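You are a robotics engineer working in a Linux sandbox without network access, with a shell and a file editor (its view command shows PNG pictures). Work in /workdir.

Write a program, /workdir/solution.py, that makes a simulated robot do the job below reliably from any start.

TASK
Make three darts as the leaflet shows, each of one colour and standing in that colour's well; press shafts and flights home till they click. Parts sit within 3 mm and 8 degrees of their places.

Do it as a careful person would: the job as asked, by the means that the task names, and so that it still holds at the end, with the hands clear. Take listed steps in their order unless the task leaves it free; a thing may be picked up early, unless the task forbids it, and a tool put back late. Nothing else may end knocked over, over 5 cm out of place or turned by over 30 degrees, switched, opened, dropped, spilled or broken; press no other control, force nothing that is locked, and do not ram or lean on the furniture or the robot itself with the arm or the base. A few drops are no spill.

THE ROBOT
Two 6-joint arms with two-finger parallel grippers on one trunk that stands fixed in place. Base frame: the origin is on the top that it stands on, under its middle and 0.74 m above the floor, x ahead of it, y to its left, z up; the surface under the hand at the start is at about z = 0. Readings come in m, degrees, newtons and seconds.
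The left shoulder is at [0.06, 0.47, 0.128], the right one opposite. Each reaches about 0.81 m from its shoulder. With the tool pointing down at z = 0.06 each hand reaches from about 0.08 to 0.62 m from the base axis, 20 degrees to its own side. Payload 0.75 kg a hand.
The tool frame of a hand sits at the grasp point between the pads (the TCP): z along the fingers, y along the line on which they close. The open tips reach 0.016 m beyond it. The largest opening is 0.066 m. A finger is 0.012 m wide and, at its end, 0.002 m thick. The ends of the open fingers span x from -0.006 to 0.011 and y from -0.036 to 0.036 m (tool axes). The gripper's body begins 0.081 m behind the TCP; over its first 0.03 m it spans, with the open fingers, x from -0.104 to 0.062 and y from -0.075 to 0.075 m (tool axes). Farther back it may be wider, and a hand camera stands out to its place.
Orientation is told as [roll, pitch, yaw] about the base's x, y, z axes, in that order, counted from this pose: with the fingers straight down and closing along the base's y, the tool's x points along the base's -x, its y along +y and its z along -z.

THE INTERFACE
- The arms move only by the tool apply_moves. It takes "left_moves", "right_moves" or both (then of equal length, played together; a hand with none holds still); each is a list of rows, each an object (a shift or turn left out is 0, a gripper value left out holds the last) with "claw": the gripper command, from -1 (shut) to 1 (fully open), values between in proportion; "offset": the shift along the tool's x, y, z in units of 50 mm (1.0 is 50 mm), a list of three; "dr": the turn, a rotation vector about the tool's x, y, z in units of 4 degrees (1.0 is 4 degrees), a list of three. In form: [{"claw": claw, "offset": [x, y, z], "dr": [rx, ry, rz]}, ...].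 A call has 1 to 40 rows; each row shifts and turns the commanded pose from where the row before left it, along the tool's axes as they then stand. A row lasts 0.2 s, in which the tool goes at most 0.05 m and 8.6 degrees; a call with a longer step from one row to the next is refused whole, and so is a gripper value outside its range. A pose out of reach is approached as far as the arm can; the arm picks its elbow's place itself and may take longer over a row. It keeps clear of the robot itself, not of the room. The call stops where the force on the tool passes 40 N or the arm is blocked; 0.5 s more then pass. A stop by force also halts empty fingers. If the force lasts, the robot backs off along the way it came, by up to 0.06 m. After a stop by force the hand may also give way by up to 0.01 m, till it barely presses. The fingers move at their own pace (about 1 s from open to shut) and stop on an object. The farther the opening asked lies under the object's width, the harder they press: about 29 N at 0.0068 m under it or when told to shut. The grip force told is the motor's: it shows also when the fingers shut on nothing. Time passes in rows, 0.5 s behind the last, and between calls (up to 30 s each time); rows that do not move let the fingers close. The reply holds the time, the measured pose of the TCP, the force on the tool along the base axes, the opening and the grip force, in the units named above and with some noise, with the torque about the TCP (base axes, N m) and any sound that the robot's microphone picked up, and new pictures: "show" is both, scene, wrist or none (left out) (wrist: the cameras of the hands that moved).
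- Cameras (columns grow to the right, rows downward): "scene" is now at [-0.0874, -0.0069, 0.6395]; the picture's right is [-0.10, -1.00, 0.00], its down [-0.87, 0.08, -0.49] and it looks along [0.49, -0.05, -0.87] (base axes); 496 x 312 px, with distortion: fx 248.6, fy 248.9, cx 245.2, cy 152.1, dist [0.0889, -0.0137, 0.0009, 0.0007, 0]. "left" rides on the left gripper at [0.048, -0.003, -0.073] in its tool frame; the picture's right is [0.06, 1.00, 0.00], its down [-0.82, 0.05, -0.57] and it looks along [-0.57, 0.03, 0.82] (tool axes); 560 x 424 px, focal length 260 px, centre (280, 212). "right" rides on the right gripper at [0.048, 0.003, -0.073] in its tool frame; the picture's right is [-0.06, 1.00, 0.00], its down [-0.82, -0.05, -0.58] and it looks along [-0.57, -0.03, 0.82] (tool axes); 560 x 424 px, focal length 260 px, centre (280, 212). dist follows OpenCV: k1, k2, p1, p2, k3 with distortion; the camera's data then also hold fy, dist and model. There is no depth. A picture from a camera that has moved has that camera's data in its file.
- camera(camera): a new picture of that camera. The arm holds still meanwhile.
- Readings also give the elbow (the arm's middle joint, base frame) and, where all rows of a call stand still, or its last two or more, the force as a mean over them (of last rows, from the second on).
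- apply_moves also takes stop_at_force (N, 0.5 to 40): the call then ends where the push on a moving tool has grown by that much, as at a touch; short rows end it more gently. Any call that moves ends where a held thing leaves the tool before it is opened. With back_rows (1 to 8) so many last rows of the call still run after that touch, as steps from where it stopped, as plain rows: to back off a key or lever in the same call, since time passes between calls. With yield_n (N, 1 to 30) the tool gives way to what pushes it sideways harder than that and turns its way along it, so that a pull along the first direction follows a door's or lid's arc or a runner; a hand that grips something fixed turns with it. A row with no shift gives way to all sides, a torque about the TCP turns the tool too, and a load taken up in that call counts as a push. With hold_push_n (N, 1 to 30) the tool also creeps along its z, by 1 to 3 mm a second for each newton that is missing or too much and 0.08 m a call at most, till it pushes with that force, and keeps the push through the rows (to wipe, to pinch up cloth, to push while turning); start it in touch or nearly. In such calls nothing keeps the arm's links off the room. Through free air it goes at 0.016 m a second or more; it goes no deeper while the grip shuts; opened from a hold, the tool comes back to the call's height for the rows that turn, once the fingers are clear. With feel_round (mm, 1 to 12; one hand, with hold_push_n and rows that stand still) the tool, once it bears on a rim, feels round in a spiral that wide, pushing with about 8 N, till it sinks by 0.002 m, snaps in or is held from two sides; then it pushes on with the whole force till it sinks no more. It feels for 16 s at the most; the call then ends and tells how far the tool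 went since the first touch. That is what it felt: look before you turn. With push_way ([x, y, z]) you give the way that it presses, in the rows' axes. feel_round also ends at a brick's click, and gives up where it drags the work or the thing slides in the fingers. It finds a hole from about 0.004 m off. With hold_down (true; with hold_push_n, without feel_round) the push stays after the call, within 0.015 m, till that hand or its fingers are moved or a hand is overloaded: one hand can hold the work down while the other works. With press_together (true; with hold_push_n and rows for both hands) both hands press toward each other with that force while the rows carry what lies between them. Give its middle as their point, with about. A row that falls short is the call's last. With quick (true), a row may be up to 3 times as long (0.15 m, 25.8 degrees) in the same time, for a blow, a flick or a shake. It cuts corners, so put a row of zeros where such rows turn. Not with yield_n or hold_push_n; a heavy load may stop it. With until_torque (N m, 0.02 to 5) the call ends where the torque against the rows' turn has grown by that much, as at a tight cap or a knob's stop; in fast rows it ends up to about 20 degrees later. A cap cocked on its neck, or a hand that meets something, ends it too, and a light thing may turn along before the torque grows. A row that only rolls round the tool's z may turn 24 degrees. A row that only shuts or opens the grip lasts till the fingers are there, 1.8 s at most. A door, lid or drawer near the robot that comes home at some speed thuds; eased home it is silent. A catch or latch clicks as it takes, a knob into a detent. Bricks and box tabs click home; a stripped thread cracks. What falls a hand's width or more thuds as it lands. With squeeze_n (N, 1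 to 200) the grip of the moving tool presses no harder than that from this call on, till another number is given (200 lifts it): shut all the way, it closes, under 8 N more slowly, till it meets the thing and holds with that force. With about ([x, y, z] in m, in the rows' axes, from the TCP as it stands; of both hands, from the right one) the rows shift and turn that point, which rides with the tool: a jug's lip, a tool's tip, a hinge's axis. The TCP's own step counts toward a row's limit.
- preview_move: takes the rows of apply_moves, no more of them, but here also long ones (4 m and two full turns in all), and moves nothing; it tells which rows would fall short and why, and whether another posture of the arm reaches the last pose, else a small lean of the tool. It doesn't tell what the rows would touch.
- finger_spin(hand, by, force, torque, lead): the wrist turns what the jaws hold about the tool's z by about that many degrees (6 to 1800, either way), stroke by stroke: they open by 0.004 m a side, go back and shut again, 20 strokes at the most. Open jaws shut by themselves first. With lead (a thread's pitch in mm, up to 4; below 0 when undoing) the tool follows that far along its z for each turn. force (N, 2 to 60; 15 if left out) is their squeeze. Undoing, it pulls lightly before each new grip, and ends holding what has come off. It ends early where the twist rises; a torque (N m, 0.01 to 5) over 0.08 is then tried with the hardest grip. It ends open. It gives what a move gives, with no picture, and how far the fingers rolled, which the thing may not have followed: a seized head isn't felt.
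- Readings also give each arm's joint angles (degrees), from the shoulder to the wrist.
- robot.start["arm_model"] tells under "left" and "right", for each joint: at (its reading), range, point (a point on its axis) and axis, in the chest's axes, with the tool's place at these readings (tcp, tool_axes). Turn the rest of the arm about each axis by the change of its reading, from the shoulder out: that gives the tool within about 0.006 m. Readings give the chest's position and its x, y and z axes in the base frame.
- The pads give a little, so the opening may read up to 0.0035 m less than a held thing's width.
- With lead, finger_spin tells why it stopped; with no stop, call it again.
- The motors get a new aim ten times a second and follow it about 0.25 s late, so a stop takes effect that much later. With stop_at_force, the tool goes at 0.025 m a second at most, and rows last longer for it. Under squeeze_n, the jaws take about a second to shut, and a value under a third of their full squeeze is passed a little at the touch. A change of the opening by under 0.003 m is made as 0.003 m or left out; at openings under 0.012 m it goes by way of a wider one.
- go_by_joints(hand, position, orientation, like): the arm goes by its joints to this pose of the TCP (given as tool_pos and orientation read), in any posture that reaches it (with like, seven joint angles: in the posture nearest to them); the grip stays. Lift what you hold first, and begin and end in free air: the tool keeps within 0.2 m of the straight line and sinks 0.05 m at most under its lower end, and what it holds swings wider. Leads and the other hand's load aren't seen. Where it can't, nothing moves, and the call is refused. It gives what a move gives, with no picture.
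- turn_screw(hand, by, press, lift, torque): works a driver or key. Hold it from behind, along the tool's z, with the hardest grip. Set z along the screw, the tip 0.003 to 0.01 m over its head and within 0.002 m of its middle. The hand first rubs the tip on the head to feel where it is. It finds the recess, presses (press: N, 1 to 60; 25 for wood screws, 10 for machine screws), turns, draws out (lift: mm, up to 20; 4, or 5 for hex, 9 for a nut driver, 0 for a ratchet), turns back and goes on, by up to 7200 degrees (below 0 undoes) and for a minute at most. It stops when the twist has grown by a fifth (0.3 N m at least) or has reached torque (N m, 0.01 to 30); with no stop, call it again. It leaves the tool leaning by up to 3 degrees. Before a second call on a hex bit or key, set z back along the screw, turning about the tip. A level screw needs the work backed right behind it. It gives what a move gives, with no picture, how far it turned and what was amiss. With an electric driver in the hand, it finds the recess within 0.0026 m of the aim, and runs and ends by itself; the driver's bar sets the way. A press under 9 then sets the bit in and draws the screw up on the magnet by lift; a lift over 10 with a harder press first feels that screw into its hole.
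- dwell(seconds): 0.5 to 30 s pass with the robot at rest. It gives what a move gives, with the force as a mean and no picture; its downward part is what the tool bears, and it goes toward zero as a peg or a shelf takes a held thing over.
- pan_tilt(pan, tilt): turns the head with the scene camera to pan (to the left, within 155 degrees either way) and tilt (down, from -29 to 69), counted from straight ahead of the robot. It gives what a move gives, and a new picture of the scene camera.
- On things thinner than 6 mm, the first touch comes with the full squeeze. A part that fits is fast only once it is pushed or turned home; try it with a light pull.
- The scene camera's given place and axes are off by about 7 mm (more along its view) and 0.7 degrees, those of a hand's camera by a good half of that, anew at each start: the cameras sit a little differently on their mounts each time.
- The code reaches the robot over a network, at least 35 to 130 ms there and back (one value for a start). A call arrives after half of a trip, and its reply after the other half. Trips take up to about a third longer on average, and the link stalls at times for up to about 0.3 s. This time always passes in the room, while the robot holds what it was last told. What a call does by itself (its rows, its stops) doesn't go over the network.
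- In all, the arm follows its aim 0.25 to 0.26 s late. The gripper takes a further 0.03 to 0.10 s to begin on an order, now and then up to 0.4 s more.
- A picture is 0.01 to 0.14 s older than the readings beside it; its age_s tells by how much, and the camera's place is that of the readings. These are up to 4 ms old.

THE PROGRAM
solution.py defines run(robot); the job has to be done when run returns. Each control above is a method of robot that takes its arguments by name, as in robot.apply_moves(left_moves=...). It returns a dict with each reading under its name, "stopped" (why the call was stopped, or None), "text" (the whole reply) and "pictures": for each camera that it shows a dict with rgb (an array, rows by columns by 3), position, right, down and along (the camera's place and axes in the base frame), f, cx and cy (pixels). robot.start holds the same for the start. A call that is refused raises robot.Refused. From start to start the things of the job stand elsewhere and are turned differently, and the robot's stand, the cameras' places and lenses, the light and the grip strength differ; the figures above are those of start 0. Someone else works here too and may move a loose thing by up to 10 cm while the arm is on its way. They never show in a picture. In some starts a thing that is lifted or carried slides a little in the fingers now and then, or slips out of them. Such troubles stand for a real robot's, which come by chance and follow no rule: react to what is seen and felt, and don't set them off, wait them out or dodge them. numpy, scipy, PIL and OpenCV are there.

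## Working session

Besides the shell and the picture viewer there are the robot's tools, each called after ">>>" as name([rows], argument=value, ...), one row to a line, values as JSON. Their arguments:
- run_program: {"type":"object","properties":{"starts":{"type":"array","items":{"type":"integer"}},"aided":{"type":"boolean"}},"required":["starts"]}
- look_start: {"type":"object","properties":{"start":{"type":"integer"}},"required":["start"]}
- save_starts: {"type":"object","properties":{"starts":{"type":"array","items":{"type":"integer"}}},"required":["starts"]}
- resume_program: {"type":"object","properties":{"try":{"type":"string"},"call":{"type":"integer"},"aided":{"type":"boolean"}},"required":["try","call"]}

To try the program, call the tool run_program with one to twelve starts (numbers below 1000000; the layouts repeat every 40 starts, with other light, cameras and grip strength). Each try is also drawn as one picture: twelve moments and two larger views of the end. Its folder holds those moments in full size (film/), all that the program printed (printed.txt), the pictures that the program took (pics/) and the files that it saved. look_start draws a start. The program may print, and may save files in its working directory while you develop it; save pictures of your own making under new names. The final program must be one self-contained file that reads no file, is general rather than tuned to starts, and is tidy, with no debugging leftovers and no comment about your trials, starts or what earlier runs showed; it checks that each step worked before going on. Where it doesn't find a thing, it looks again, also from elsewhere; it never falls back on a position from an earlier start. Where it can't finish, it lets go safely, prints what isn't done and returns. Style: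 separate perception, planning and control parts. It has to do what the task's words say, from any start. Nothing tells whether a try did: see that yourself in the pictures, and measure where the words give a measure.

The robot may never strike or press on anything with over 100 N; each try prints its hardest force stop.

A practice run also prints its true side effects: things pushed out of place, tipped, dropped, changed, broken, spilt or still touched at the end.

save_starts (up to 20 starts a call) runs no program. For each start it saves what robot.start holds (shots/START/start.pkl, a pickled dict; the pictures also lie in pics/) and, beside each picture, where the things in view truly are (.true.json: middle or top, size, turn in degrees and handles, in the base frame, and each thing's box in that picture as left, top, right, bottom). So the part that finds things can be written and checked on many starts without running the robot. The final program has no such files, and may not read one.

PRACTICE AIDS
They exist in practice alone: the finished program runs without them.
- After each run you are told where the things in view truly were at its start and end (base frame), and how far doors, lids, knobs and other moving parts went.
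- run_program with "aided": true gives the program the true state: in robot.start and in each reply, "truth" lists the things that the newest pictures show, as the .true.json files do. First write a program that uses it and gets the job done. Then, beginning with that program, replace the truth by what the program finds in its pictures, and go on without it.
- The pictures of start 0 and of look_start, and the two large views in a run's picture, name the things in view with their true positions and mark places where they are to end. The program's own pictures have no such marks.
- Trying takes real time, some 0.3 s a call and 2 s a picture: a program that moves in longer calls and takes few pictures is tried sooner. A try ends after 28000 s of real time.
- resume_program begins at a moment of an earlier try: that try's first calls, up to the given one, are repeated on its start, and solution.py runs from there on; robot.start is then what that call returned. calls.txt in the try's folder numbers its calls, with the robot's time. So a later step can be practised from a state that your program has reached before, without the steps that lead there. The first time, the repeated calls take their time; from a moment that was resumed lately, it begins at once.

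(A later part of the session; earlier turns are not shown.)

```bash
cd /workdir && cat src/50_parts.py
```

```text
# =============================================================================
# Perception: the parts
# =============================================================================

FAVOUR = 1.2        # another pose has to explain the pictures this much better than the expected one


@dataclass(eq=False)
class Fit:
    """A pose of a part that is being fitted to pictures.

    The pose may differ from `start` by a twist about `pivot` of the size `spread`.
    For a part in a hand, both are given in that hand's tool frame.
    """
    part: Part
    start: np.ndarray
    pivot: np.ndarray
    spread: np.ndarray
    hand: str = None
    state: np.ndarray = field(default_factory=lambda: np.zeros(6))
    outline: Counter = field(default_factory=Counter)       # per view: how much of it should show
    matched: Counter = field(default_factory=Counter)       # per view: how much of it does show

    def carrier(self, view):
        return view.tools[self.hand] if self.hand else np.eye(4)

    def pose(self):
        return self.pivot @ nudge(self.state) @ invert(self.pivot) @ self.start

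    def solid(self, view):
        return self.part.kind.solid.at(self.carrier(view) @ self.pose())

    def adopt(self):
        """Gives the part the fitted pose."""
        if self.hand:
            self.part.held = self.pose()
        else:
            self.part.pose, self.part.views = self.pose(), [view for view, _ in self.matched.most_common(5)]

    def support(self, views=None):
        """The share of the visible outline that the pictures bear out."""
        views = views or list(self.outline)
        return sum(self.matched[view] for view in views) / (sum(self.outline[view] for view in views) + 2)


def levelled(kind, pose):
    """The pose of a short part turned about its middle until it is plumb or level, if it nearly is."""
    axis, middle = pose[:3, 2], shift(carry(pose, Z * kind.length / 2))
    true = unit(axis * (Z if abs(axis[2]) > 0.8 else X + Y))
    if not kind.holes or angle_between(axis, true) > 10 * DEG:
        return pose
    return middle @ turn(np.cross(axis, true)) @ invert(middle) @ pose


def resting_fit(part, pose, slack=4 * MM):
    """A fit for a part that stands or lies on something."""
    pose = levelled(part.kind, pose)
    axis = pose[:3, 2]
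    if abs(axis[2]) > 0.8:
        lean = (0.7 if part.kind is WELL or part.kind.holes and not part.dart else 3) * DEG
        spin = 15 * DEG if part.kind is FLIGHT else 1e-6
        return Fit(part, pose, shift(pose[:3, 3]), np.array([slack, slack, MM, lean, lean, spin]))
    pivot = shift(carry(pose, Z * part.kind.length / 2)) @ turn(Z * yaw_of(axis))
    rise, roll, pitch = (3, 12, 6) if part.kind is FLIGHT else (0.7, 1e-6, 2)
    return Fit(part, pose, pivot, np.array([slack, slack, rise * MM, roll * DEG, pitch * DEG, 15 * DEG]))


def part_edges(view, part, pose, reach, hiders, alike):
    """Edges of a part's outline, and of the rim and the mouth of each bored end that faces the camera."""
    kind = part.kind
    found = [find_edges(view, kind.painted.at(pose), part.colour, reach, hiders=hiders, alike=alike)]
    for end in kind.holes:
        facing = unit(view.eye - carry(pose, kind.rims[end].centre)) @ pose[:3, 2] * (2 * end - 1)
        if facing > 0.25:
            face = carry(pose, circle(0.75 * kind.radius, end * kind.length))
            face = face[~np.any([solid.blocks(view.eye, face) for solid in view.hands], axis=0)]
            if len(face):
                shade = np.median(view.sample(view.project(face)[0][None])[0], axis=0)
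                found.append(find_edges(view, kind.rims[end].at(pose), shade, min(reach, 3),
                                        hiders=hiders, alike=alike))
                if facing > 0.4:
                    found.append(find_edges(view, kind.mouths[end].at(pose), shade, min(reach, 3),
                                            hollow=True, hiders=hiders))
    return [edges for edges in found if edges]


def refine(fits, views, scene, reaches=(5, 3, 2, 2), wobble=0.5 * MM):
    """Fits poses jointly to the edges in the views, and returns their states' covariance.

    Each view may be shifted by about `wobble` and may show things a little too wide,
    and each part may be a little thicker than its model.
    """
    fitted = [fit.part for fit in fits]
    still = [(part.colour, part.solid()) for part in scene.others() if part not in fitted]
    rings = [(colour, scene.well(colour).solid()) for colour in COLOURS]
    tops = scene.tops(sunk=MM)
    middle = fits[0].solid(views[-1]).centre
    wobbles = [0.25 + wobble * view.focal / np.linalg.norm(middle - view.eye) for view in views]
    spread = np.concatenate([fit.spread for fit in fits] + [(size, size, 0.3) for size in wobbles]
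                            + [[0.15 * MM] * len(fits)])
    state = np.zeros(len(spread))
    poses = 6 * len(fits)
    state[:poses] = np.concatenate([fit.state for fit in fits])
    covariance = np.diag(spread ** 2)
    for reach in reaches:
        sightings = []
        for (j, view), (i, fit) in itertools.product(enumerate(views), enumerate(fits)):
            around = still + [(other.part.colour, other.solid(view)) for other in fits if other is not fit]
            hiders = scene.fixtures + [solid for _, solid in around]
            if fit.part.kind is not WELL:
                hiders, around = hiders + tops, around + rings
            for edges in part_edges(view, fit.part, fit.carrier(view) @ fit.pose(), reach + wobbles[j], hiders,
                                    [solid for colour, solid in around if colour == fit.part.colour]):
                rows = np.zeros((len(edges.weights), len(spread)))
                pivot = fit.carrier(view) @ fit.pivot @ shift(fit.state[:3])
                rows[:, 6 * i:6 * i + 6] = edges.rows @ twist_map(pivot)
                rows[:, poses + 3 * j:poses + 3 * j + 3] = np.c_[edges.normals, np.ones(len(rows))]
                rows[:, i - len(fits)] = edges.swelling
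                sightings.append((fit, view, edges, rows, edges.offsets - rows[:, poses:] @ state[poses:]))
        for fit in fits:
            fit.outline, fit.matched = Counter(), Counter()
        if not sightings:
            break
        step, covariance = robust_step(
            np.vstack([rows for *_, rows, _ in sightings]),
            np.concatenate([offsets for *_, offsets in sightings]),
            np.concatenate([edges.weights * edges.found for _, _, edges, _, _ in sightings]),
            state, spread, reach / 4)
        state += step
        for i, fit in enumerate(fits):
            fit.state = state[6 * i:6 * i + 6].copy()
        for fit, view, edges, rows, offsets in sightings:
            fit.outline[view] += edges.weights.sum()
            fit.matched[view] += edges.weights @ (edges.found & (np.abs(offsets - rows @ step) < 1.2))
    return covariance[:poses, :poses]


def silhouette(view, solid, corner, shape):
    """The pixels that a solid covers in a window of the picture."""
    mask = np.zeros(shape, np.uint8)
    for corners in solid.pieces():
        pixels = np.clip(view.project(corners)[0] - corner, -2000, 2000)
        cv2.fillConvexPoly(mask, cv2.convexHull((pixels * 8).round().astype(np.int32)), 1, shift=3)
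    return mask.astype(bool)


def resting_turns(kind):
    """The ways in which a kind of part may be turned when it rests on a level top."""
    yaws = np.arange(0, 180 if kind is COLLAR else 360, 5 if kind is SHAFT else 15) * DEG
    if kind is FLIGHT:
        lying = [turn(Y * 85 * DEG) @ turn(Z * roll * DEG) for roll in (0, 30, 60, 90)]
    else:
        lying = [turn(Y * 90 * DEG)]
    standing = {NOSE: [np.eye(4), turn(Y * np.pi)], COLLAR: [np.eye(4)]}.get(kind, [])
    return [turn(Z * yaw) @ turned for yaw in yaws for turned in lying] + standing


def poses_for_blob(view, blob, kind, scene):
    """Resting poses of a kind of part that would look like a blob: standing, and the likeliest lying."""
    corner = blob.min(0) - 25
    patch = np.zeros(np.ptp(blob, axis=0)[::-1] + 51, bool)
    patch[tuple((blob - corner).T[::-1])] = True
    rated = []
    for turned in resting_turns(kind):
        solid = kind.painted.at(turned)
        middle = carry(turned, Z * (0.44 * kind.length if kind is FLIGHT else kind.painted.centre[2]))
        for floor in (0.0, BOARD_TOP, STAND_TOP):
            place = view.at_height(blob.mean(0), floor + middle[2] - solid.points[:, 2].min())
            if any(scene.floor(place + aside * 6 * MM) == floor for aside in (X, Y, -X, -Y)):
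                covered = silhouette(view, solid.at(shift(place - middle)), corner, patch.shape)
                rated.append(((covered & patch).sum() / (covered | patch).sum(), floor,
                              shift(place - middle) @ turned))
    chosen = []
    for overlap, floor, pose in sorted(rated, key=lambda entry: (abs(entry[2][2, 2]) < 0.9, -entry[0])):
        if overlap > 0.3 and all(floor != other_floor or np.abs(pose - other)[:3, :3].max() > 0.6
                                 for other_floor, other in chosen):
            chosen.append((floor, pose))
    return [pose for _, pose in chosen[:6 if kind is NOSE else 4]]


def is_explained(view, blob, colour, scene):
    """Whether a blob shows something known, or something beyond the working area."""
    points = np.array([view.at_height(pixel, -MM) for pixel in blob[::len(blob) // 12]])
    known = [scene.leaflet] + [part.solid() for part in scene.others() if part.colour == colour]
    if colour in COLOURS:
        known.append(RING.at(scene.stand @ shift(WELL_PLACES[colour])))
    covered = np.any([solid.blocks(view.eye, points, 2 * MM) for solid in known + TRUNK + view.hands], axis=0)
    outside = (np.abs(points[:, :2] - (0.3, 0)) > (0.42, 0.64)).any(1)
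    size = np.ptp(blob, axis=0).max() / view.focal * np.linalg.norm(points.mean(0) - view.eye)
    return (covered | outside).mean() > 0.6 or not 6 * MM < size < 0.2


def hole_evidence(part, pose, views, scene):
    """How well the pictures agree that the part's ends are dark just where it has holes."""
    kind, evidence = part.kind, 0.0
    hiders = scene.things(part) + scene.tops(sunk=MM)
    for view, end in itertools.product(views, (0, 1) if kind.holes else ()):
        face = pose @ shift(Z * end * kind.length)
        points = carry(face, np.vstack([circle(1.2 * MM, 0, 8), circle(0.75 * kind.radius, 0, 8)]))
        sight = view.eye - face[:3, 3]
        size = view.focal * kind.radius * (2 * end - 1) * (face[:3, 2] @ sight) / (sight @ sight)
        pixels = view.project(points)[0]
        if size > 2.5 and view.frames(pixels).all() and not any(
                solid.blocks(view.eye, points).any() for solid in hiders + view.hands):
            middle, rim = np.log(view.sample(pixels.reshape(2, 8, 2)).mean(2) + 6)
            darkness = np.clip(np.median(rim) - middle.mean() - 0.15, -0.15, 0.15)
            evidence += min(size, 10) * darkness * (1 if end in kind.holes else -1)
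    return evidence


def plug_evidence(pose, views):
    """How well the pictures agree that a shaft's lower end is the dark one."""
    points = carry(pose, np.outer(np.array([3, 6, 9, 123, 126, 129]) * MM, Z))
    evidence = 0.0
    for view in views:
        pixels = view.project(points)[0]
        if view.frames(pixels).all() and not any(solid.blocks(view.eye, points).any() for solid in view.hands):
            plug, beyond = np.log(view.sample(pixels.reshape(2, 3, 2)).mean((1, 2)) + 6)
            evidence += np.clip(beyond - plug, -0.5, 0.5)
    return evidence


def rating(fit, scene):
    part, pose, views = fit.part, fit.pose(), list(fit.outline)
    ends = 4 * plug_evidence(pose, views) if part.kind is SHAFT else hole_evidence(part, pose, views, scene)
    return sum(fit.matched.values()) * fit.support() + 8 * ends


def is_convincing(fit):
    """Whether two views, or one near one, show most of a fitted outline."""
    good = [fit.matched[view] for view in fit.outline if fit.support([view]) > 0.5]
    return fit.support() > 0.5 and (len(good) > 1 or sum(good) > 14)


def seat_fits(part, seat):
    """Fits for a part that is in its seat or, if it is a nose, cocked there."""
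    leans = [0 * Z, *circle(18 * DEG, 0, 6)] if part.kind is NOSE else [0 * Z]
    spins = (0, 30, 60, 90) if part.kind is FLIGHT else (0,)
    lean = (3 if part.kind is NOSE else 1) * DEG
    spread = np.array([2 * MM, 2 * MM, 3 * MM, lean, lean, 15 * DEG if part.kind is FLIGHT else 1e-6])
    return [Fit(part, seat @ turn(lean) @ turn(Z * spin * DEG), shift(seat[:3, 3]), spread)
            for lean in leans for spin in spins]


def is_seated(pose, seat):
    return (np.linalg.norm((pose - seat)[:3, 3] * (1, 1, 0.7)) < 4 * MM
            and angle_between(pose[:3, 2], Z) < 9 * DEG)


def find_parts(scene, views):
    """Looks in the views for the missing parts: in the rack, in a seat where they were last, or anywhere."""
    def accept(fits, source=None, expected=None):
        for fit in fits:
            if source:
                refine([fit], [source], scene, (4, 3))
            if not source or fit.support() > 0.35:
                refine([fit], views, scene)
        best = max(fits, key=lambda fit: rating(fit, scene) * (FAVOUR if fit is expected else 1), default=None)
        found = best is not None and is_convincing(best)
        if found:
            best.adopt()
        return found

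    for part, dart in itertools.product(scene.missing(), COLOURS):
        if part.pose is None and part.colour in (dart, 'brass') and scene.wanted(dart) is part.kind:
            seat = scene.seat(dart)
            if part.last is not None and np.linalg.norm((part.last - seat[:3, 3])[:2]) < 30 * MM:
                fits = seat_fits(part, seat)
                if accept(fits, expected=fits[0]) and is_seated(part.pose, seat):
                    part.dart, part.pose = dart, seat @ turn(Z * yaw_of((invert(seat) @ part.pose)[:, 0]))
    for part in scene.missing():
        if part.kind is SHAFT:
            accept([resting_fit(part, scene.boards[0] @ shift(hole), 1.5 * MM) for hole in RACK_HOLES])
    for colour in (*COLOURS, 'brass'):
        blobs = [(view, blob) for view in views for blob in view.blobs(colour)
                 if view.frames(blob, 1).all()]
        for view, blob in sorted(blobs, key=lambda entry: -len(entry[1])):
            missing = {part.kind: part for part in scene.missing() if part.colour == colour}
            if missing and not is_explained(view, blob, colour, scene):
                accept([resting_fit(part, pose) for part in missing.values()
                        for pose in poses_for_blob(view, blob, part.kind, scene)], view)


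def confirm(part, views, scene):
    """Refines a resting part's pose by new views: True if they show it there, False if not, else None."""
    fit = resting_fit(part, part.pose)
    refine([fit], views, scene)
    if sum(fit.outline.values()) < 8:
        return None
    if fit.support() < 0.4:
        return False
    refine([fit], part.views + views, scene, (3, 2))
    if fit.support(views) < 0.4:
        return False
    fit.adopt()
    return True


def grip_pivot(part):
    """The point where the pads hold a carried part, in the tool's frame."""
    return shift(carry(part.held, Z * (part.kind.lowest_grip + 6 * MM)) * (1, 0, 1))


def slipped(part, slide, swing, spin):
    """A carried part's pose in the tool's frame after sliding, swinging and rolling between the pads."""
    pivot = grip_pivot(part)
    return shift(slide) @ pivot @ turn(Y * swing) @ invert(pivot) @ part.held @ turn(Z * spin)


def held_fit(part, held):
    """A fit for a carried part that sits about so in the tool's frame."""
    pivot = shift(carry(held @ invert(part.held), grip_pivot(part)[:3, 3]))
    spread = np.array([2 * MM, 0.3 * MM, 2 * MM, 0.7 * DEG, 4 * DEG, 0.7 * DEG])
    if part.kind is FLIGHT:
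        pivot[:3, :3] = held[:3, :3] @ turn(Z * (yaw_of(held[1, :2]) - 90 * DEG))[:3, :3]
        spread[5] = 10 * DEG
    return Fit(part, held, pivot, spread, part.hand)


class Patch:
    """Where a view surely shows a carried part's colour near the fingers, and where it surely does not."""

    def __init__(self, view, part, scene):
        self.view, self.part, self.tool = view, part, view.tools[part.hand]
        solid = part.kind.solid.at(self.tool @ part.held)
        pixels, depth = view.project(solid.points)
        margin = 15 * MM * view.focal / depth.mean()
        self.corner, end = np.clip([pixels.min(0) - margin, pixels.max(0) + margin], 0, view.size).astype(int)
        window = tuple(map(slice, self.corner[::-1], end[::-1]))
        rgb, coloured = view.image[window], view.mask(part.colour)[window]
        self.shape = coloured.shape
        alike = [other for other in scene.others() + [scene.well(dart) for dart in COLOURS]
                 if other.colour == part.colour]
        nearer = [other for other in scene.others() if view.project(other.point(1))[1] < depth.max()]
        self.sure = coloured & ~self.cover([other.solid() for other in alike], 3)
        self.never = (~coloured & (rgb.max(2) > 60) & (rgb.max(2) < 245)
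                      & ~self.cover(view.hands + [other.solid() for other in nearer], 2))

    def cover(self, solids, widening):
        mask = np.zeros(self.shape, np.uint8)
        for solid in solids:
            if mask.size and (self.view.project(solid.points)[1] > 2 * MM).all():
                mask |= silhouette(self.view, solid, self.corner, self.shape)
        return cv2.dilate(mask, None, iterations=widening) > 0 if mask.size else mask > 0

    def misfit(self, held):
        """The pixels that speak against a pose in the tool's frame, as a share of those that it covers."""
        if not self.sure.size:
            return 0.0
        covered = silhouette(self.view, self.part.kind.painted.at(self.tool @ held), self.corner, self.shape)
        return np.where(covered, self.never, self.sure).sum() / (covered.sum() + 50)


def measure_held(part, views, scene):
    """Updates how a part sits in the fingers, and tells whether the views show it there."""
    def fitted(held):
        fit = held_fit(part, held)
        refine([fit], views, scene, (7, 4, 3, 2))
        return fit

    def doubt(held):
        change = twist_of(invert(grip_pivot(part)) @ held @ invert(part.held) @ grip_pivot(part))
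        return (sum(patch.misfit(held) for patch in patches)
                + np.linalg.norm(change[:3]) / (200 * MM) + abs(change[4]) / (400 * DEG))

    patches = [Patch(view, part, scene) for view in views]
    fits = [fitted(part.held)]
    dbg('    held first', fits[0].support(), doubt(fits[0].pose()))
    if fits[0].support() - doubt(fits[0].pose()) < GOOD_HELD:
        slides = box(range(-9, 10, 3), (0,), range(-9, 10, 3))
        for swing in np.arange(-36, 37, 9) * DEG:
            fits.append(fitted(min((slipped(part, slide, swing, spin * DEG) for slide in slides
                                    for spin in ((0, 30, 60, 90) if part.kind is FLIGHT else (0,))), key=doubt)))
    best = max(fits, key=lambda fit: fit.support() - doubt(fit.pose()))
    dbg('    held best', best.support(), doubt(best.pose()), len(fits))
    if best.support() > 0.45:
        best.adopt()
    return best.support() > 0.45


GOOD_HELD = 0.6


class Alignment:
    """A carried part and what it is to enter, fitted together to all the views taken of them."""

    def __init__(self, part, target, scene):
        self.part, self.target, self.scene = part, target, scene
        self.fits = [held_fit(part, part.held), resting_fit(target, target.pose, 1.2 * MM)]
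        self.views = []

    def add(self, views):
        """Updates both poses, and returns the covariance of the level offset between end and mouth."""
        self.views += views
        covariance = refine(self.fits, self.views, self.scene, wobble=MM)
        for fit in self.fits:
            dbg('    support', fit.part, fit.support(views), [round(v) for v in fit.outline.values()], fit.state[:3] / MM, fit.state[3:] / DEG)
            if fit.support(views) < 0.3:
                raise Setback(f'the {fit.part} is not seen where it should be')
            fit.adopt()
        tool = views[-1].tools[self.part.hand]
        rows = [np.c_[np.eye(3), np.cross(np.eye(3), point).T] @ twist_map(pivot) for point, pivot in (
            (carry(tool, self.part.held[:3, 3]), tool @ self.fits[0].pivot),
            (self.target.point(1), self.fits[1].pivot))]
        offset = np.c_[rows[0], -rows[1]][:2]
        return offset @ covariance @ offset.T
```

```bash
cd /workdir && cat src/60_routes.py src/65_grips.py
```

```text
# =============================================================================
# Planning: ways through free space
# =============================================================================

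ROUTE_MARGIN = 22 * MM


def least_gap(solids, obstacles, enough):
    for solid, obstacle in itertools.product(solids, obstacles):
        enough = solid.gap(obstacle, enough)
        if enough < 0:
            break
    return enough


def stride(arm, start, end):
    """Roughly how far the fastest point of the hand goes between two postures."""
    change = np.abs(end - start)
    move = twist_of(invert(arm.pose(start)) @ arm.pose(end))
    return max(np.linalg.norm(move[:3]), 0.3 * np.linalg.norm(move[3:]),
               0.4 * change[:3].max(), 0.25 * change[3:].max())


def straight(arm, start, end, step):
    """Joint angles along a straight line between two tool poses, or None if it leaves the reach."""
    move = twist_of(invert(start) @ end)
    count = int(max(np.linalg.norm(move[:3]), 0.2 * np.linalg.norm(move[3:])) / step) + 1
    path = [arm.joints_for(start @ nudge(move * (i + 1) / count)) for i in range(count)]
    return None if any(joints is None for joints in path) else path


def strain(joints):
    """How awkward a posture is: stretched, near the wrist's dead point or near a joint's limit."""
    degrees = joints / DEG
    excess = ((55 - degrees[2]) / 25, (degrees[2] - 145) / 20, (35 - degrees[4]) / 15,
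              (degrees[4] - 105) / 14, (abs(degrees[5]) - 130) / 35, (abs(degrees[3]) - 20) / 70)
    return sum(max(0.0, share) ** 2 for share in excess)


def home_joints(arm):
    """A raised posture over the arm's own side of the table."""
    return np.array([-22 * arm.side, -10, 94, 0, 92, 0]) * DEG


def plan_route(arm, start, end, opening, obstacles, load=None):
    """Postures that lead from start to end clear of the obstacles, or None.

    `load` is a solid in the tool's frame. Next to its ends the route need not be
    clearer than the ends themselves are.
    """
    def room(joints):
        solids = arm.solids(joints, opening) + ([load.at(arm.pose(joints))] if load else [])
        return least_gap(solids, obstacles, ROUTE_MARGIN)

    ends = [(joints, min(room(joints), ROUTE_MARGIN) * 0.8 - 2 * MM) for joints in (start, end)]
    checked = {}

    def clear(a, b):
        key = (a.tobytes(), b.tobytes())
        if key not in checked:
            between = np.linspace(a, b, int(stride(arm, a, b) / (18 * MM)) + 2)
            checked[key] = all(
                room(joints) >= min(ROUTE_MARGIN, *(gap + 0.12 * stride(arm, joints, near)
                                                    for near, gap in ends))
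                for joints in itertools.chain(between[2::4], between[::4], between[1::2]))
        return checked[key]

    def escapes(joints):
        tool = arm.pose(joints)
        inward = unit((arm.shoulder - tool[:3, 3]) * (1, 1, 0))
        moves = [Z * 0.04, Z * 0.09, Z * 0.16, inward * 0.06 + Z * 0.05, inward * 0.08 + Z * 0.12,
                 -tool[:3, 2] * 0.06, -tool[:3, 2] * 0.12, -X * 0.06 + Z * 0.03]
        found = [arm.joints_for(shift(move) @ tool) for move in moves]
        return [[]] + [[posture] for posture in found if posture is not None]

    if clear(start, end):
        return [end]
    middle = (start + end) / 2
    overhead = [np.r_[middle[0], np.array(lift) * DEG, 0, middle[4:]] for lift in ((-4, 88), (-4, 65))]
    middles = [[], [home_joints(arm)]] + [[posture] for posture in overhead]
    routes = [[start] + a + b + c + [end]
              for a, b, c in itertools.product(escapes(start), middles, escapes(end))]
    routes.sort(key=lambda route: sum(stride(arm, a, b) + 0.04 for a, b in zip(route, route[1:])))
    for route in routes:
        legs = sorted(zip(route, route[1:]), key=lambda leg: np.abs(leg[1] - leg[0]).sum())
        if all(clear(a, b) for a, b in legs):
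            return route[1:]
    return None


def survey_joints(arm):
    """Raised postures that show the whole side of the table and turn every joint widely."""
    postures = ((-62, 6, 89, -4, 105, -82), (-7, 13, 86, -43, 108, -111), (-19, -9, 113, -43, 102, 11),
                (-16, 15, 83, -39, 93, 96), (-11, -3, 98, -4, 95, 79), (-30, -2, 93, 6, 97, 81),
                (-59, -4, 99, 30, 85, 58), (-39, -2, 106, 49, 88, 124), (-25, 2, 96, 29, 91, 63))
    return np.array(postures) * (arm.side, 1, 1, arm.side, 1, arm.side) * DEG


# =============================================================================
# Planning: grips, places and viewpoints
# =============================================================================

STAND_OFF = 45 * MM         # open fingers come and go by this much along their length
LIFT = 35 * MM
HOVER = 27 * MM             # a part first stops this far above the mouth that it is to enter
FINGER_ROOM = 7 * MM        # between each open finger and the part
TIP_MIDDLE, TIP_HALF_WIDTH = 2.7 * MM, 6.2 * MM
TILTS = np.array([0, 12, 24, 34, 44, 54, 64, 76, 90]) * DEG
FAIR_COST, WORST_COST = 6.5, 30.0       # of a transfer: beyond these it is avoided, and not made at all
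SPINS = [turn(Z * angle * DEG) for angle in range(0, 360, 15)]


@dataclass
class Goal:
    """Where a part is to be put."""
    poses: list             # any of these will do
    depth: float = 0.0      # how far it goes down from the mouth
    target: Part = None     # what it goes into or over
    pressed: bool = False
    slides: tuple = (0.0,)  # how far it may be left to slide by itself


@dataclass
class Pick:
    """A way of taking a part."""
    cost: float
    station: 'Station'
    held: np.ndarray        # the part's pose in the tool's frame
    flipped: bool           # whether the part is taken by its lower end


def cheapest(options, surcharge, limit=np.inf):
    """The best of (cost, item) pairs under a limit once a surcharge is added, which is dear to work out."""
    best = (limit, None)
    for cost, item in sorted(options, key=lambda option: option[0]):
        if cost >= best[0]:
            break
        best = min(best, (cost + surcharge(item), item), key=lambda option: option[0])
    return (np.inf, None) if best[1] is None else best


def goal_for(scene, dart):
    """The Goal of a dart's next part."""
    kind = scene.wanted(dart)
    host, depth = STEPS[kind]
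    return Goal([scene.seat(dart) @ spin for spin in SPINS], depth, scene.fitted(dart, host),
                kind in (SHAFT, FLIGHT), (0, 18 * MM, 36 * MM) if kind is COLLAR else (0,))


def resting_goal(kind, turns, spot):
    """The Goal of resting on a spot, turned in any of these ways."""
    solids = [kind.solid.at(pose) for pose in turns]
    return Goal([shift(spot - np.r_[solid.centre[:2], solid.points[:, 2].min() - 0.5 * MM]) @ pose
                 for pose, solid in zip(turns, solids)])


def end_over_end(kind, pose):
    return pose @ shift(Z * kind.length) @ turn(Y * np.pi)


@functools.lru_cache(maxsize=None)
def grip_pose(kind, tilt, room):
    """The tool's pose in a part's frame, and the length of the part that the pads surely touch.

    The fingers lean by `tilt` from the part's axis and end within `room` beyond it.
    """
    axis = np.outer(np.arange(0, kind.length, 0.25 * MM), Z)
    best = (-1.0, None)
    farthest = min(8 * MM, room - TIP_HALF_WIDTH * abs(np.cos(tilt)))
    for beyond in np.linspace(min(farthest, 0), farthest, 9):
        tip = (np.sign(tilt) * beyond, 0, kind.lowest_grip + TIP_HALF_WIDTH * abs(np.sin(tilt)))
        tool = shift(tip) @ tool_turn(0, tilt) @ shift((-TIP_MIDDLE, 0, -TIP))
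        touched = []
        for error in (-1.5 * MM, 0, 1.5 * MM):
            x, _, z = carry(invert(tool), axis + X * error).T
            touched.append(np.sum((z < TIP) & (np.abs(x - TIP_MIDDLE) < TIP_HALF_WIDTH + 0.15 * (TIP - z))))
        best = max(best, (np.mean(touched + [min(touched)]) * 0.25 * MM, tool), key=lambda option: option[0])
    return best[1], best[0]


def is_endwise(held):
    """Whether the pads are on a part's end faces."""
    return abs(held[1, 2]) > 0.7


def width_of(kind, held):
    return kind.length if is_endwise(held) else 2 * kind.radius


def fills(kind, held, opening):
    """Whether shut fingers with this opening have a part between them as expected."""
    width = width_of(kind, held)
    return width - 2 * (kind.radius - kind.rim) - 3.5 * MM < opening < width + 2 * MM


def squared(kind, held):
    """How a part sits in the tool's frame once the pads have drawn it into their middle plane."""
    height, plane = (kind.length / 2, Y) if is_endwise(held) else (kind.lowest_grip + 6 * MM, X + Z)
    pivot = shift(carry(held, Z * height))
    righted = turn(np.cross(held[:3, 2], unit(held[:3, 2] * plane)))
    return shift(pivot[:3, 3] * (1, 0, 1)) @ righted @ invert(pivot) @ held


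def grounded(scene, kind, pose):
    """The pose brought down or up onto the top under it, if it nearly rests there."""
    pose = levelled(kind, pose)
    solid = kind.solid.at(pose)
    gap = solid.points[:, 2].min() - scene.floor(solid.centre)
    return shift(-Z * gap) @ pose if kind.holes and abs(gap) < 3.5 * MM else pose


def crowding(gap, wanted):
    """The cost of having less room than wanted."""
    return np.inf if gap < 0.3 * MM else 6 * max(0.0, 1 - gap / wanted) ** 3


class Station:
    """A tool pose where a part is taken or left, with the ways there: empty from behind, loaded from above."""

    def __init__(self, arm, tool, rise, width, opening):
        self.arm, self.tool = arm, tool
        rises = np.linspace(0, rise, int(rise / 0.05) + 2)[1:]
        self.openings = [opening] * 3 + [width] * len(rises)
        self.postures, self.strain = [], np.inf
        for pose in itertools.chain((tool @ shift(-Z * back * STAND_OFF) for back in (0, 1, 0.4)),
                                    (shift(Z * height) @ tool for height in rises)):
            self.postures.append(arm.joints_for(pose))
            if self.postures[-1] is None:
                return
        if max(np.abs(joints - self.postures[0]).max() for joints in self.postures) < 50 * DEG:
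            self.strain = max(map(strain, self.postures))

    def crowding(self, things, tops):
        """The cost of nearby things. The fingers alone may come close to the tops."""
        worst = 0.0
        for joints, opening in zip(self.postures, self.openings):
            solids = self.arm.solids(joints, opening)
            worst = max(worst, crowding(least_gap(solids[:2], tops, 1.5 * MM), 1.5 * MM),
                        crowding(least_gap(solids[:2], things, 9 * MM), 9 * MM),
                        crowding(least_gap(solids[2:], things + tops, 26 * MM) - 4 * MM, 22 * MM))
            if worst == np.inf:
                break
        return worst


def plan_place(scene, arm, part, held, goal, limit=np.inf):
    """The cost and the Station for taking a part, held so in the tool's frame, to its goal."""
    if goal.target and is_endwise(held):
        return np.inf, None
    width = width_of(part.kind, held)
    under = [other for other in scene.others(part)
             if goal.target and other.dart and other.dart == goal.target.dart and other.kind is not SHAFT]
    things = scene.fixtures + [other.solid() for other in scene.others(part) if other not in under]
    tops = scene.tops() + [other.solid() for other in under]
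    options = []
    for pose, slide in itertools.product(goal.poses, goal.slides):
        station = Station(arm, shift(Z * slide) @ pose @ invert(held), max(goal.depth - slide + HOVER, LIFT),
                          width, width + FINGER_ROOM)
        if station.strain < np.inf:
            give = goal.pressed * arm.torques(station.postures[0], -20 * Z, pose[:3, 3]) / STIFFNESS
            options.append((station.strain + give @ give / (5 * DEG) ** 2 + (slide / (35 * MM)) ** 2, station))
    return cheapest(options, lambda station: station.crowding(things, tops), limit)


def side_grips(kind, pose, floors, tilt):
    """The costs, tool poses and openings for taking a part by its sides, the fingers leaning so from its axis."""
    if abs(pose[2, 2]) > 0.8:
        spins, heights = SPINS, [1.0]
    else:
        spins = [turn(Z * (yaw_of(pose[2, :2]) + (side + lean) * DEG))
                 for side in (0, 180) for lean in (0, 8, -8, 15, -15, 22, -22, 30, -30, 42, -42)]
        heights = [carry(pose, Z * 0.75 * kind.length)[2] - floor for floor in floors]
    for spin, share, height in itertools.product(spins, (1, 0.5), heights):
        opening, slant = 2 * (kind.radius + share * FINGER_ROOM), abs((pose @ spin)[2, 1])
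        room = (height - 1.2 * MM - slant * (opening / 2 + 2 * MM)) / np.sqrt(1 - slant ** 2)
        grip, touched = grip_pose(kind, tilt, min(round(room * 2000) / 2000, 0.02))
        tool = pose @ spin @ grip
        if touched > 2 * MM and tool[2, 2] < 0.2:
            yield 3 * max(0.0, 1 - touched / (12 * MM)) ** 2 + 3 * (1 - share) + 8 * slant ** 2, tool, opening


def end_grips(kind, pose, floors, tilt):
    """The same for taking a lying part by its end faces, the fingers leaning so from straight down."""
    middle = carry(pose, Z * kind.length / 2)
    for side, aside, share, floor in itertools.product((90, -90), (0, 3, -3), (1, 0.5), floors):
        tool = shift(middle) @ tool_turn(yaw_of(pose[:, 2]) + side * DEG, tilt) @ shift(X * aside * MM)
        room = tool[2, 3] - floor - 1.2 * MM - TIP_HALF_WIDTH * abs(np.sin(tilt))
        beyond = min(room / np.cos(tilt), kind.radius - 2 * MM)
        if beyond > -2 * MM:
            yield (1.5 + abs(aside) / 4 + 3 * (1 - share) + max(0.0, 1 - beyond / (3 * MM)),
                   tool @ shift((-TIP_MIDDLE, 0, beyond - TIP)), kind.length + 2 * share * FINGER_ROOM)


def plan_picks(scene, arms, part, pose, any_end=False):
    """The best way to take a part at a pose, for each arm and each way of holding it.

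    Unless `any_end` is set, only the grips are tried that serve for fitting it.
    """
    kind, things, tops = part.kind, scene.things(part), scene.tops()
    pose = grounded(scene, kind, pose)
    floors = {scene.floor(carry(pose, Z * 0.75 * kind.length) + aside) for aside in circle(18 * MM, 0, 12)}
    tilts = np.r_[TILTS, -TILTS[1:]]
    families = [(False, side_grips(kind, pose, floors, tilt)) for tilt in tilts]
    if kind is COLLAR or kind is NOSE and any_end:
        families += [(True, side_grips(kind, end_over_end(kind, pose), floors, tilt)) for tilt in tilts]
    if kind.holes and any_end and abs(pose[2, 2]) < 0.2:
        families += [(False, end_grips(kind, pose, floors, tilt)) for tilt in tilts if abs(tilt) < 60 * DEG]
    picks = []
    for flipped, grips in families:
        grips = list(grips)
        for arm in arms.values():
            stations = [(cost, Station(arm, tool, LIFT, width_of(kind, invert(tool) @ pose), opening))
                        for cost, tool, opening in grips]
            cost, station = cheapest([(cost + station.strain, station) for cost, station in stations],
                                     lambda station: station.crowding(things, tops), WORST_COST)
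            if station:
                picks.append(Pick(cost, station, invert(station.tool) @ pose, flipped))
    return picks


def as_held(kind, pick):
    """A part's pose in the tool's frame after a Pick. A collar's upper end is the one that is held."""
    return end_over_end(kind, pick.held) if kind is COLLAR and pick.flipped else pick.held


def plan_transfer(scene, part, picks, goal, limit=WORST_COST):
    """The cost of the best way of taking a part to a goal, and its Pick or None."""
    def surcharge(pick):
        return plan_place(scene, pick.station.arm, part, as_held(part.kind, pick), goal, limit - pick.cost)[0]

    return cheapest([(pick.cost, pick) for pick in picks], surcharge, limit)


def spare_places(scene, arm, part, near):
    """Clear level spots that are handy for an arm, the roomiest and nearest to a point first."""
    things = scene.things(part)
    spots = []
    for x, y in itertools.product(np.arange(0.14, 0.45, 0.025), np.arange(-0.4, 0.41, 0.025)):
        spot = np.array([x, y, scene.floor((x, y))])
        room = min(thing.distance(spot[None] + Z * 10 * MM)[0] for thing in things + scene.tops()[:1])
        if (room > 0.04 and 0.3 < np.linalg.norm(spot - arm.shoulder) < 0.48
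                and all(scene.floor(spot + aside) == spot[2] for aside in circle(0.035, 0, 8))):
            spots.append((np.linalg.norm(spot - near) - 2 * min(room, 0.08), spot))
    return [spot for _, spot in sorted(spots, key=lambda entry: entry[0])]


def plan_detour(scene, arms, part, goal, limit):
    """A Pick and a Goal that put a part down where it is better placed for its own goal; or None.

    Neither of the two transfers may cost as much as `limit`.
    """
    kind, picks = part.kind, plan_picks(scene, arms, part, part.pose, any_end=True)
    upright = part.stands() and kind.holes and (kind is COLLAR or part.pose[2, 2] > 0)
    for arm in sorted(arms.values(), key=lambda arm: np.linalg.norm(arm.shoulder - part.pose[:3, 3])):
        spots = spare_places(scene, arm, part, part.point(0.5))
        for spot, aside in itertools.product(spots[:12:4], (0, 40 * DEG, -40 * DEG)):
            inward = turn(Z * (yaw_of(arm.shoulder - spot) + aside))
            if upright:
                turns = SPINS
            elif kind is FLIGHT and not part.stands():
                turns = [inward @ turn(Z * -yaw_of(part.pose[:, 2])) @ part.pose]
            else:
                turns = [inward @ turn(Y * 90 * DEG) @ spin for spin in SPINS]
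            spare = resting_goal(kind, turns, spot)
            _, pick = plan_transfer(scene, part, picks, spare, limit)
            if pick and plan_transfer(scene, part, plan_picks(scene, arms, part, spare.poses[0]), goal,
                                      min(limit, FAIR_COST + 1.5))[1]:
                return pick, spare
    return None


def plan_set_down(scene, arm, part, tool):
    """The Goal for leaving a carried part on a clear spot, as it hangs or with the hand plumb; or None."""
    hanging = tool @ part.held
    plumb = tool_turn(0, 0) @ part.held
    for spot in spare_places(scene, arm, part, hanging[:3, 3])[:12:2]:
        goal = resting_goal(part.kind, [spin @ pose for spin in SPINS[::2] for pose in (hanging, plumb)], spot)
        if plan_place(scene, arm, part, part.held, goal)[1]:
            return goal
    return None


def viewing_poses():
    """Tool poses whose camera sees the origin, each with the camera's place."""
    poses = []
    for heading, dip, roll, off_axis in itertools.product(range(0, 360, 20), (12, 28, 45, 65),
                                                          (0, 45, -45, 90, -90, 180), (12, 30, 46, 60)):
        sight = tool_turn(heading * DEG, (90 - dip) * DEG, roll * DEG)
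        for distance in (0.14, 0.19, 0.26):
            camera = sight @ shift(-Z * distance)
            poses.append((camera[:3, 3], camera @ turn(Y * off_axis * DEG) @ shift(-CAMERA_PLACE)))
    return [(eye, tool) for eye, tool in poses if tool[2, 2] < 0.1]


VIEWING_POSES = viewing_poses()


def side_on(across):
    """The wish for a near, low view at right angles to a level direction."""
    return lambda eye: (4 * (unit(eye[:2]) @ unit(across[:2])) ** 2 + 3 * unit(eye)[2] ** 2
                        + (np.linalg.norm(eye) / 0.17) ** 2)


def end_on(axis):
    """The wish for a near view of either end of something that lies."""
    return lambda eye: 8 * (1 - abs(unit(eye) @ axis)) + 2 * (np.linalg.norm(eye) / 0.17) ** 2


def fresh_side(spot, views, dip, distance):
    """The wish for a view of a spot from another side than that of earlier views."""
    return lambda eye: (8 * (unit(eye)[2] - np.sin(dip)) ** 2 + 8 * (np.linalg.norm(eye) / distance - 1) ** 2
                        + sum(4 * max(0.0, unit(eye) @ unit(view.eye - spot)) ** 4 for view in views))


def search_spots(near):
    """Spots all over the working area, the nearest to a point first."""
    spots = [np.array([x, y, 0]) for x in (0.08, 0.26, 0.44) for y in (-0.4, -0.2, 0, 0.2, 0.4)]
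    return sorted(spots, key=lambda spot: np.linalg.norm(spot - near))


def plan_view(arm, present, marks, wish, obstacles, hiders, shunned=()):
    """A posture from which the open hand's camera sees the marks, or None.

    `wish` gives the cost of a camera place, as seen from the marks' middle.
    """
    middle, options = marks.mean(0), []
    for eye, tool in VIEWING_POSES:
        cost = wish(eye)
        joints = arm.joints_for(shift(middle) @ tool) if cost < 8 else None
        if joints is not None and not any(np.abs(joints - other).max() < 15 * DEG for other in shunned):
            options.append((cost + 0.5 * strain(joints) + 0.3 * np.abs(joints - present).max(), joints))

    def surcharge(joints):
        eye = carry(arm.pose(joints), CAMERA_PLACE)
        hidden = np.any([solid.blocks(eye, marks) for solid in hiders], axis=0).mean()
        if hidden > 0.7:
            return np.inf
        gap = least_gap(arm.solids(joints, FULL_OPENING), obstacles, 40 * MM)
        return 8 * hidden ** 2 + crowding(gap - 12 * MM, 28 * MM)

    return cheapest(options, surcharge, 14)[1]
```

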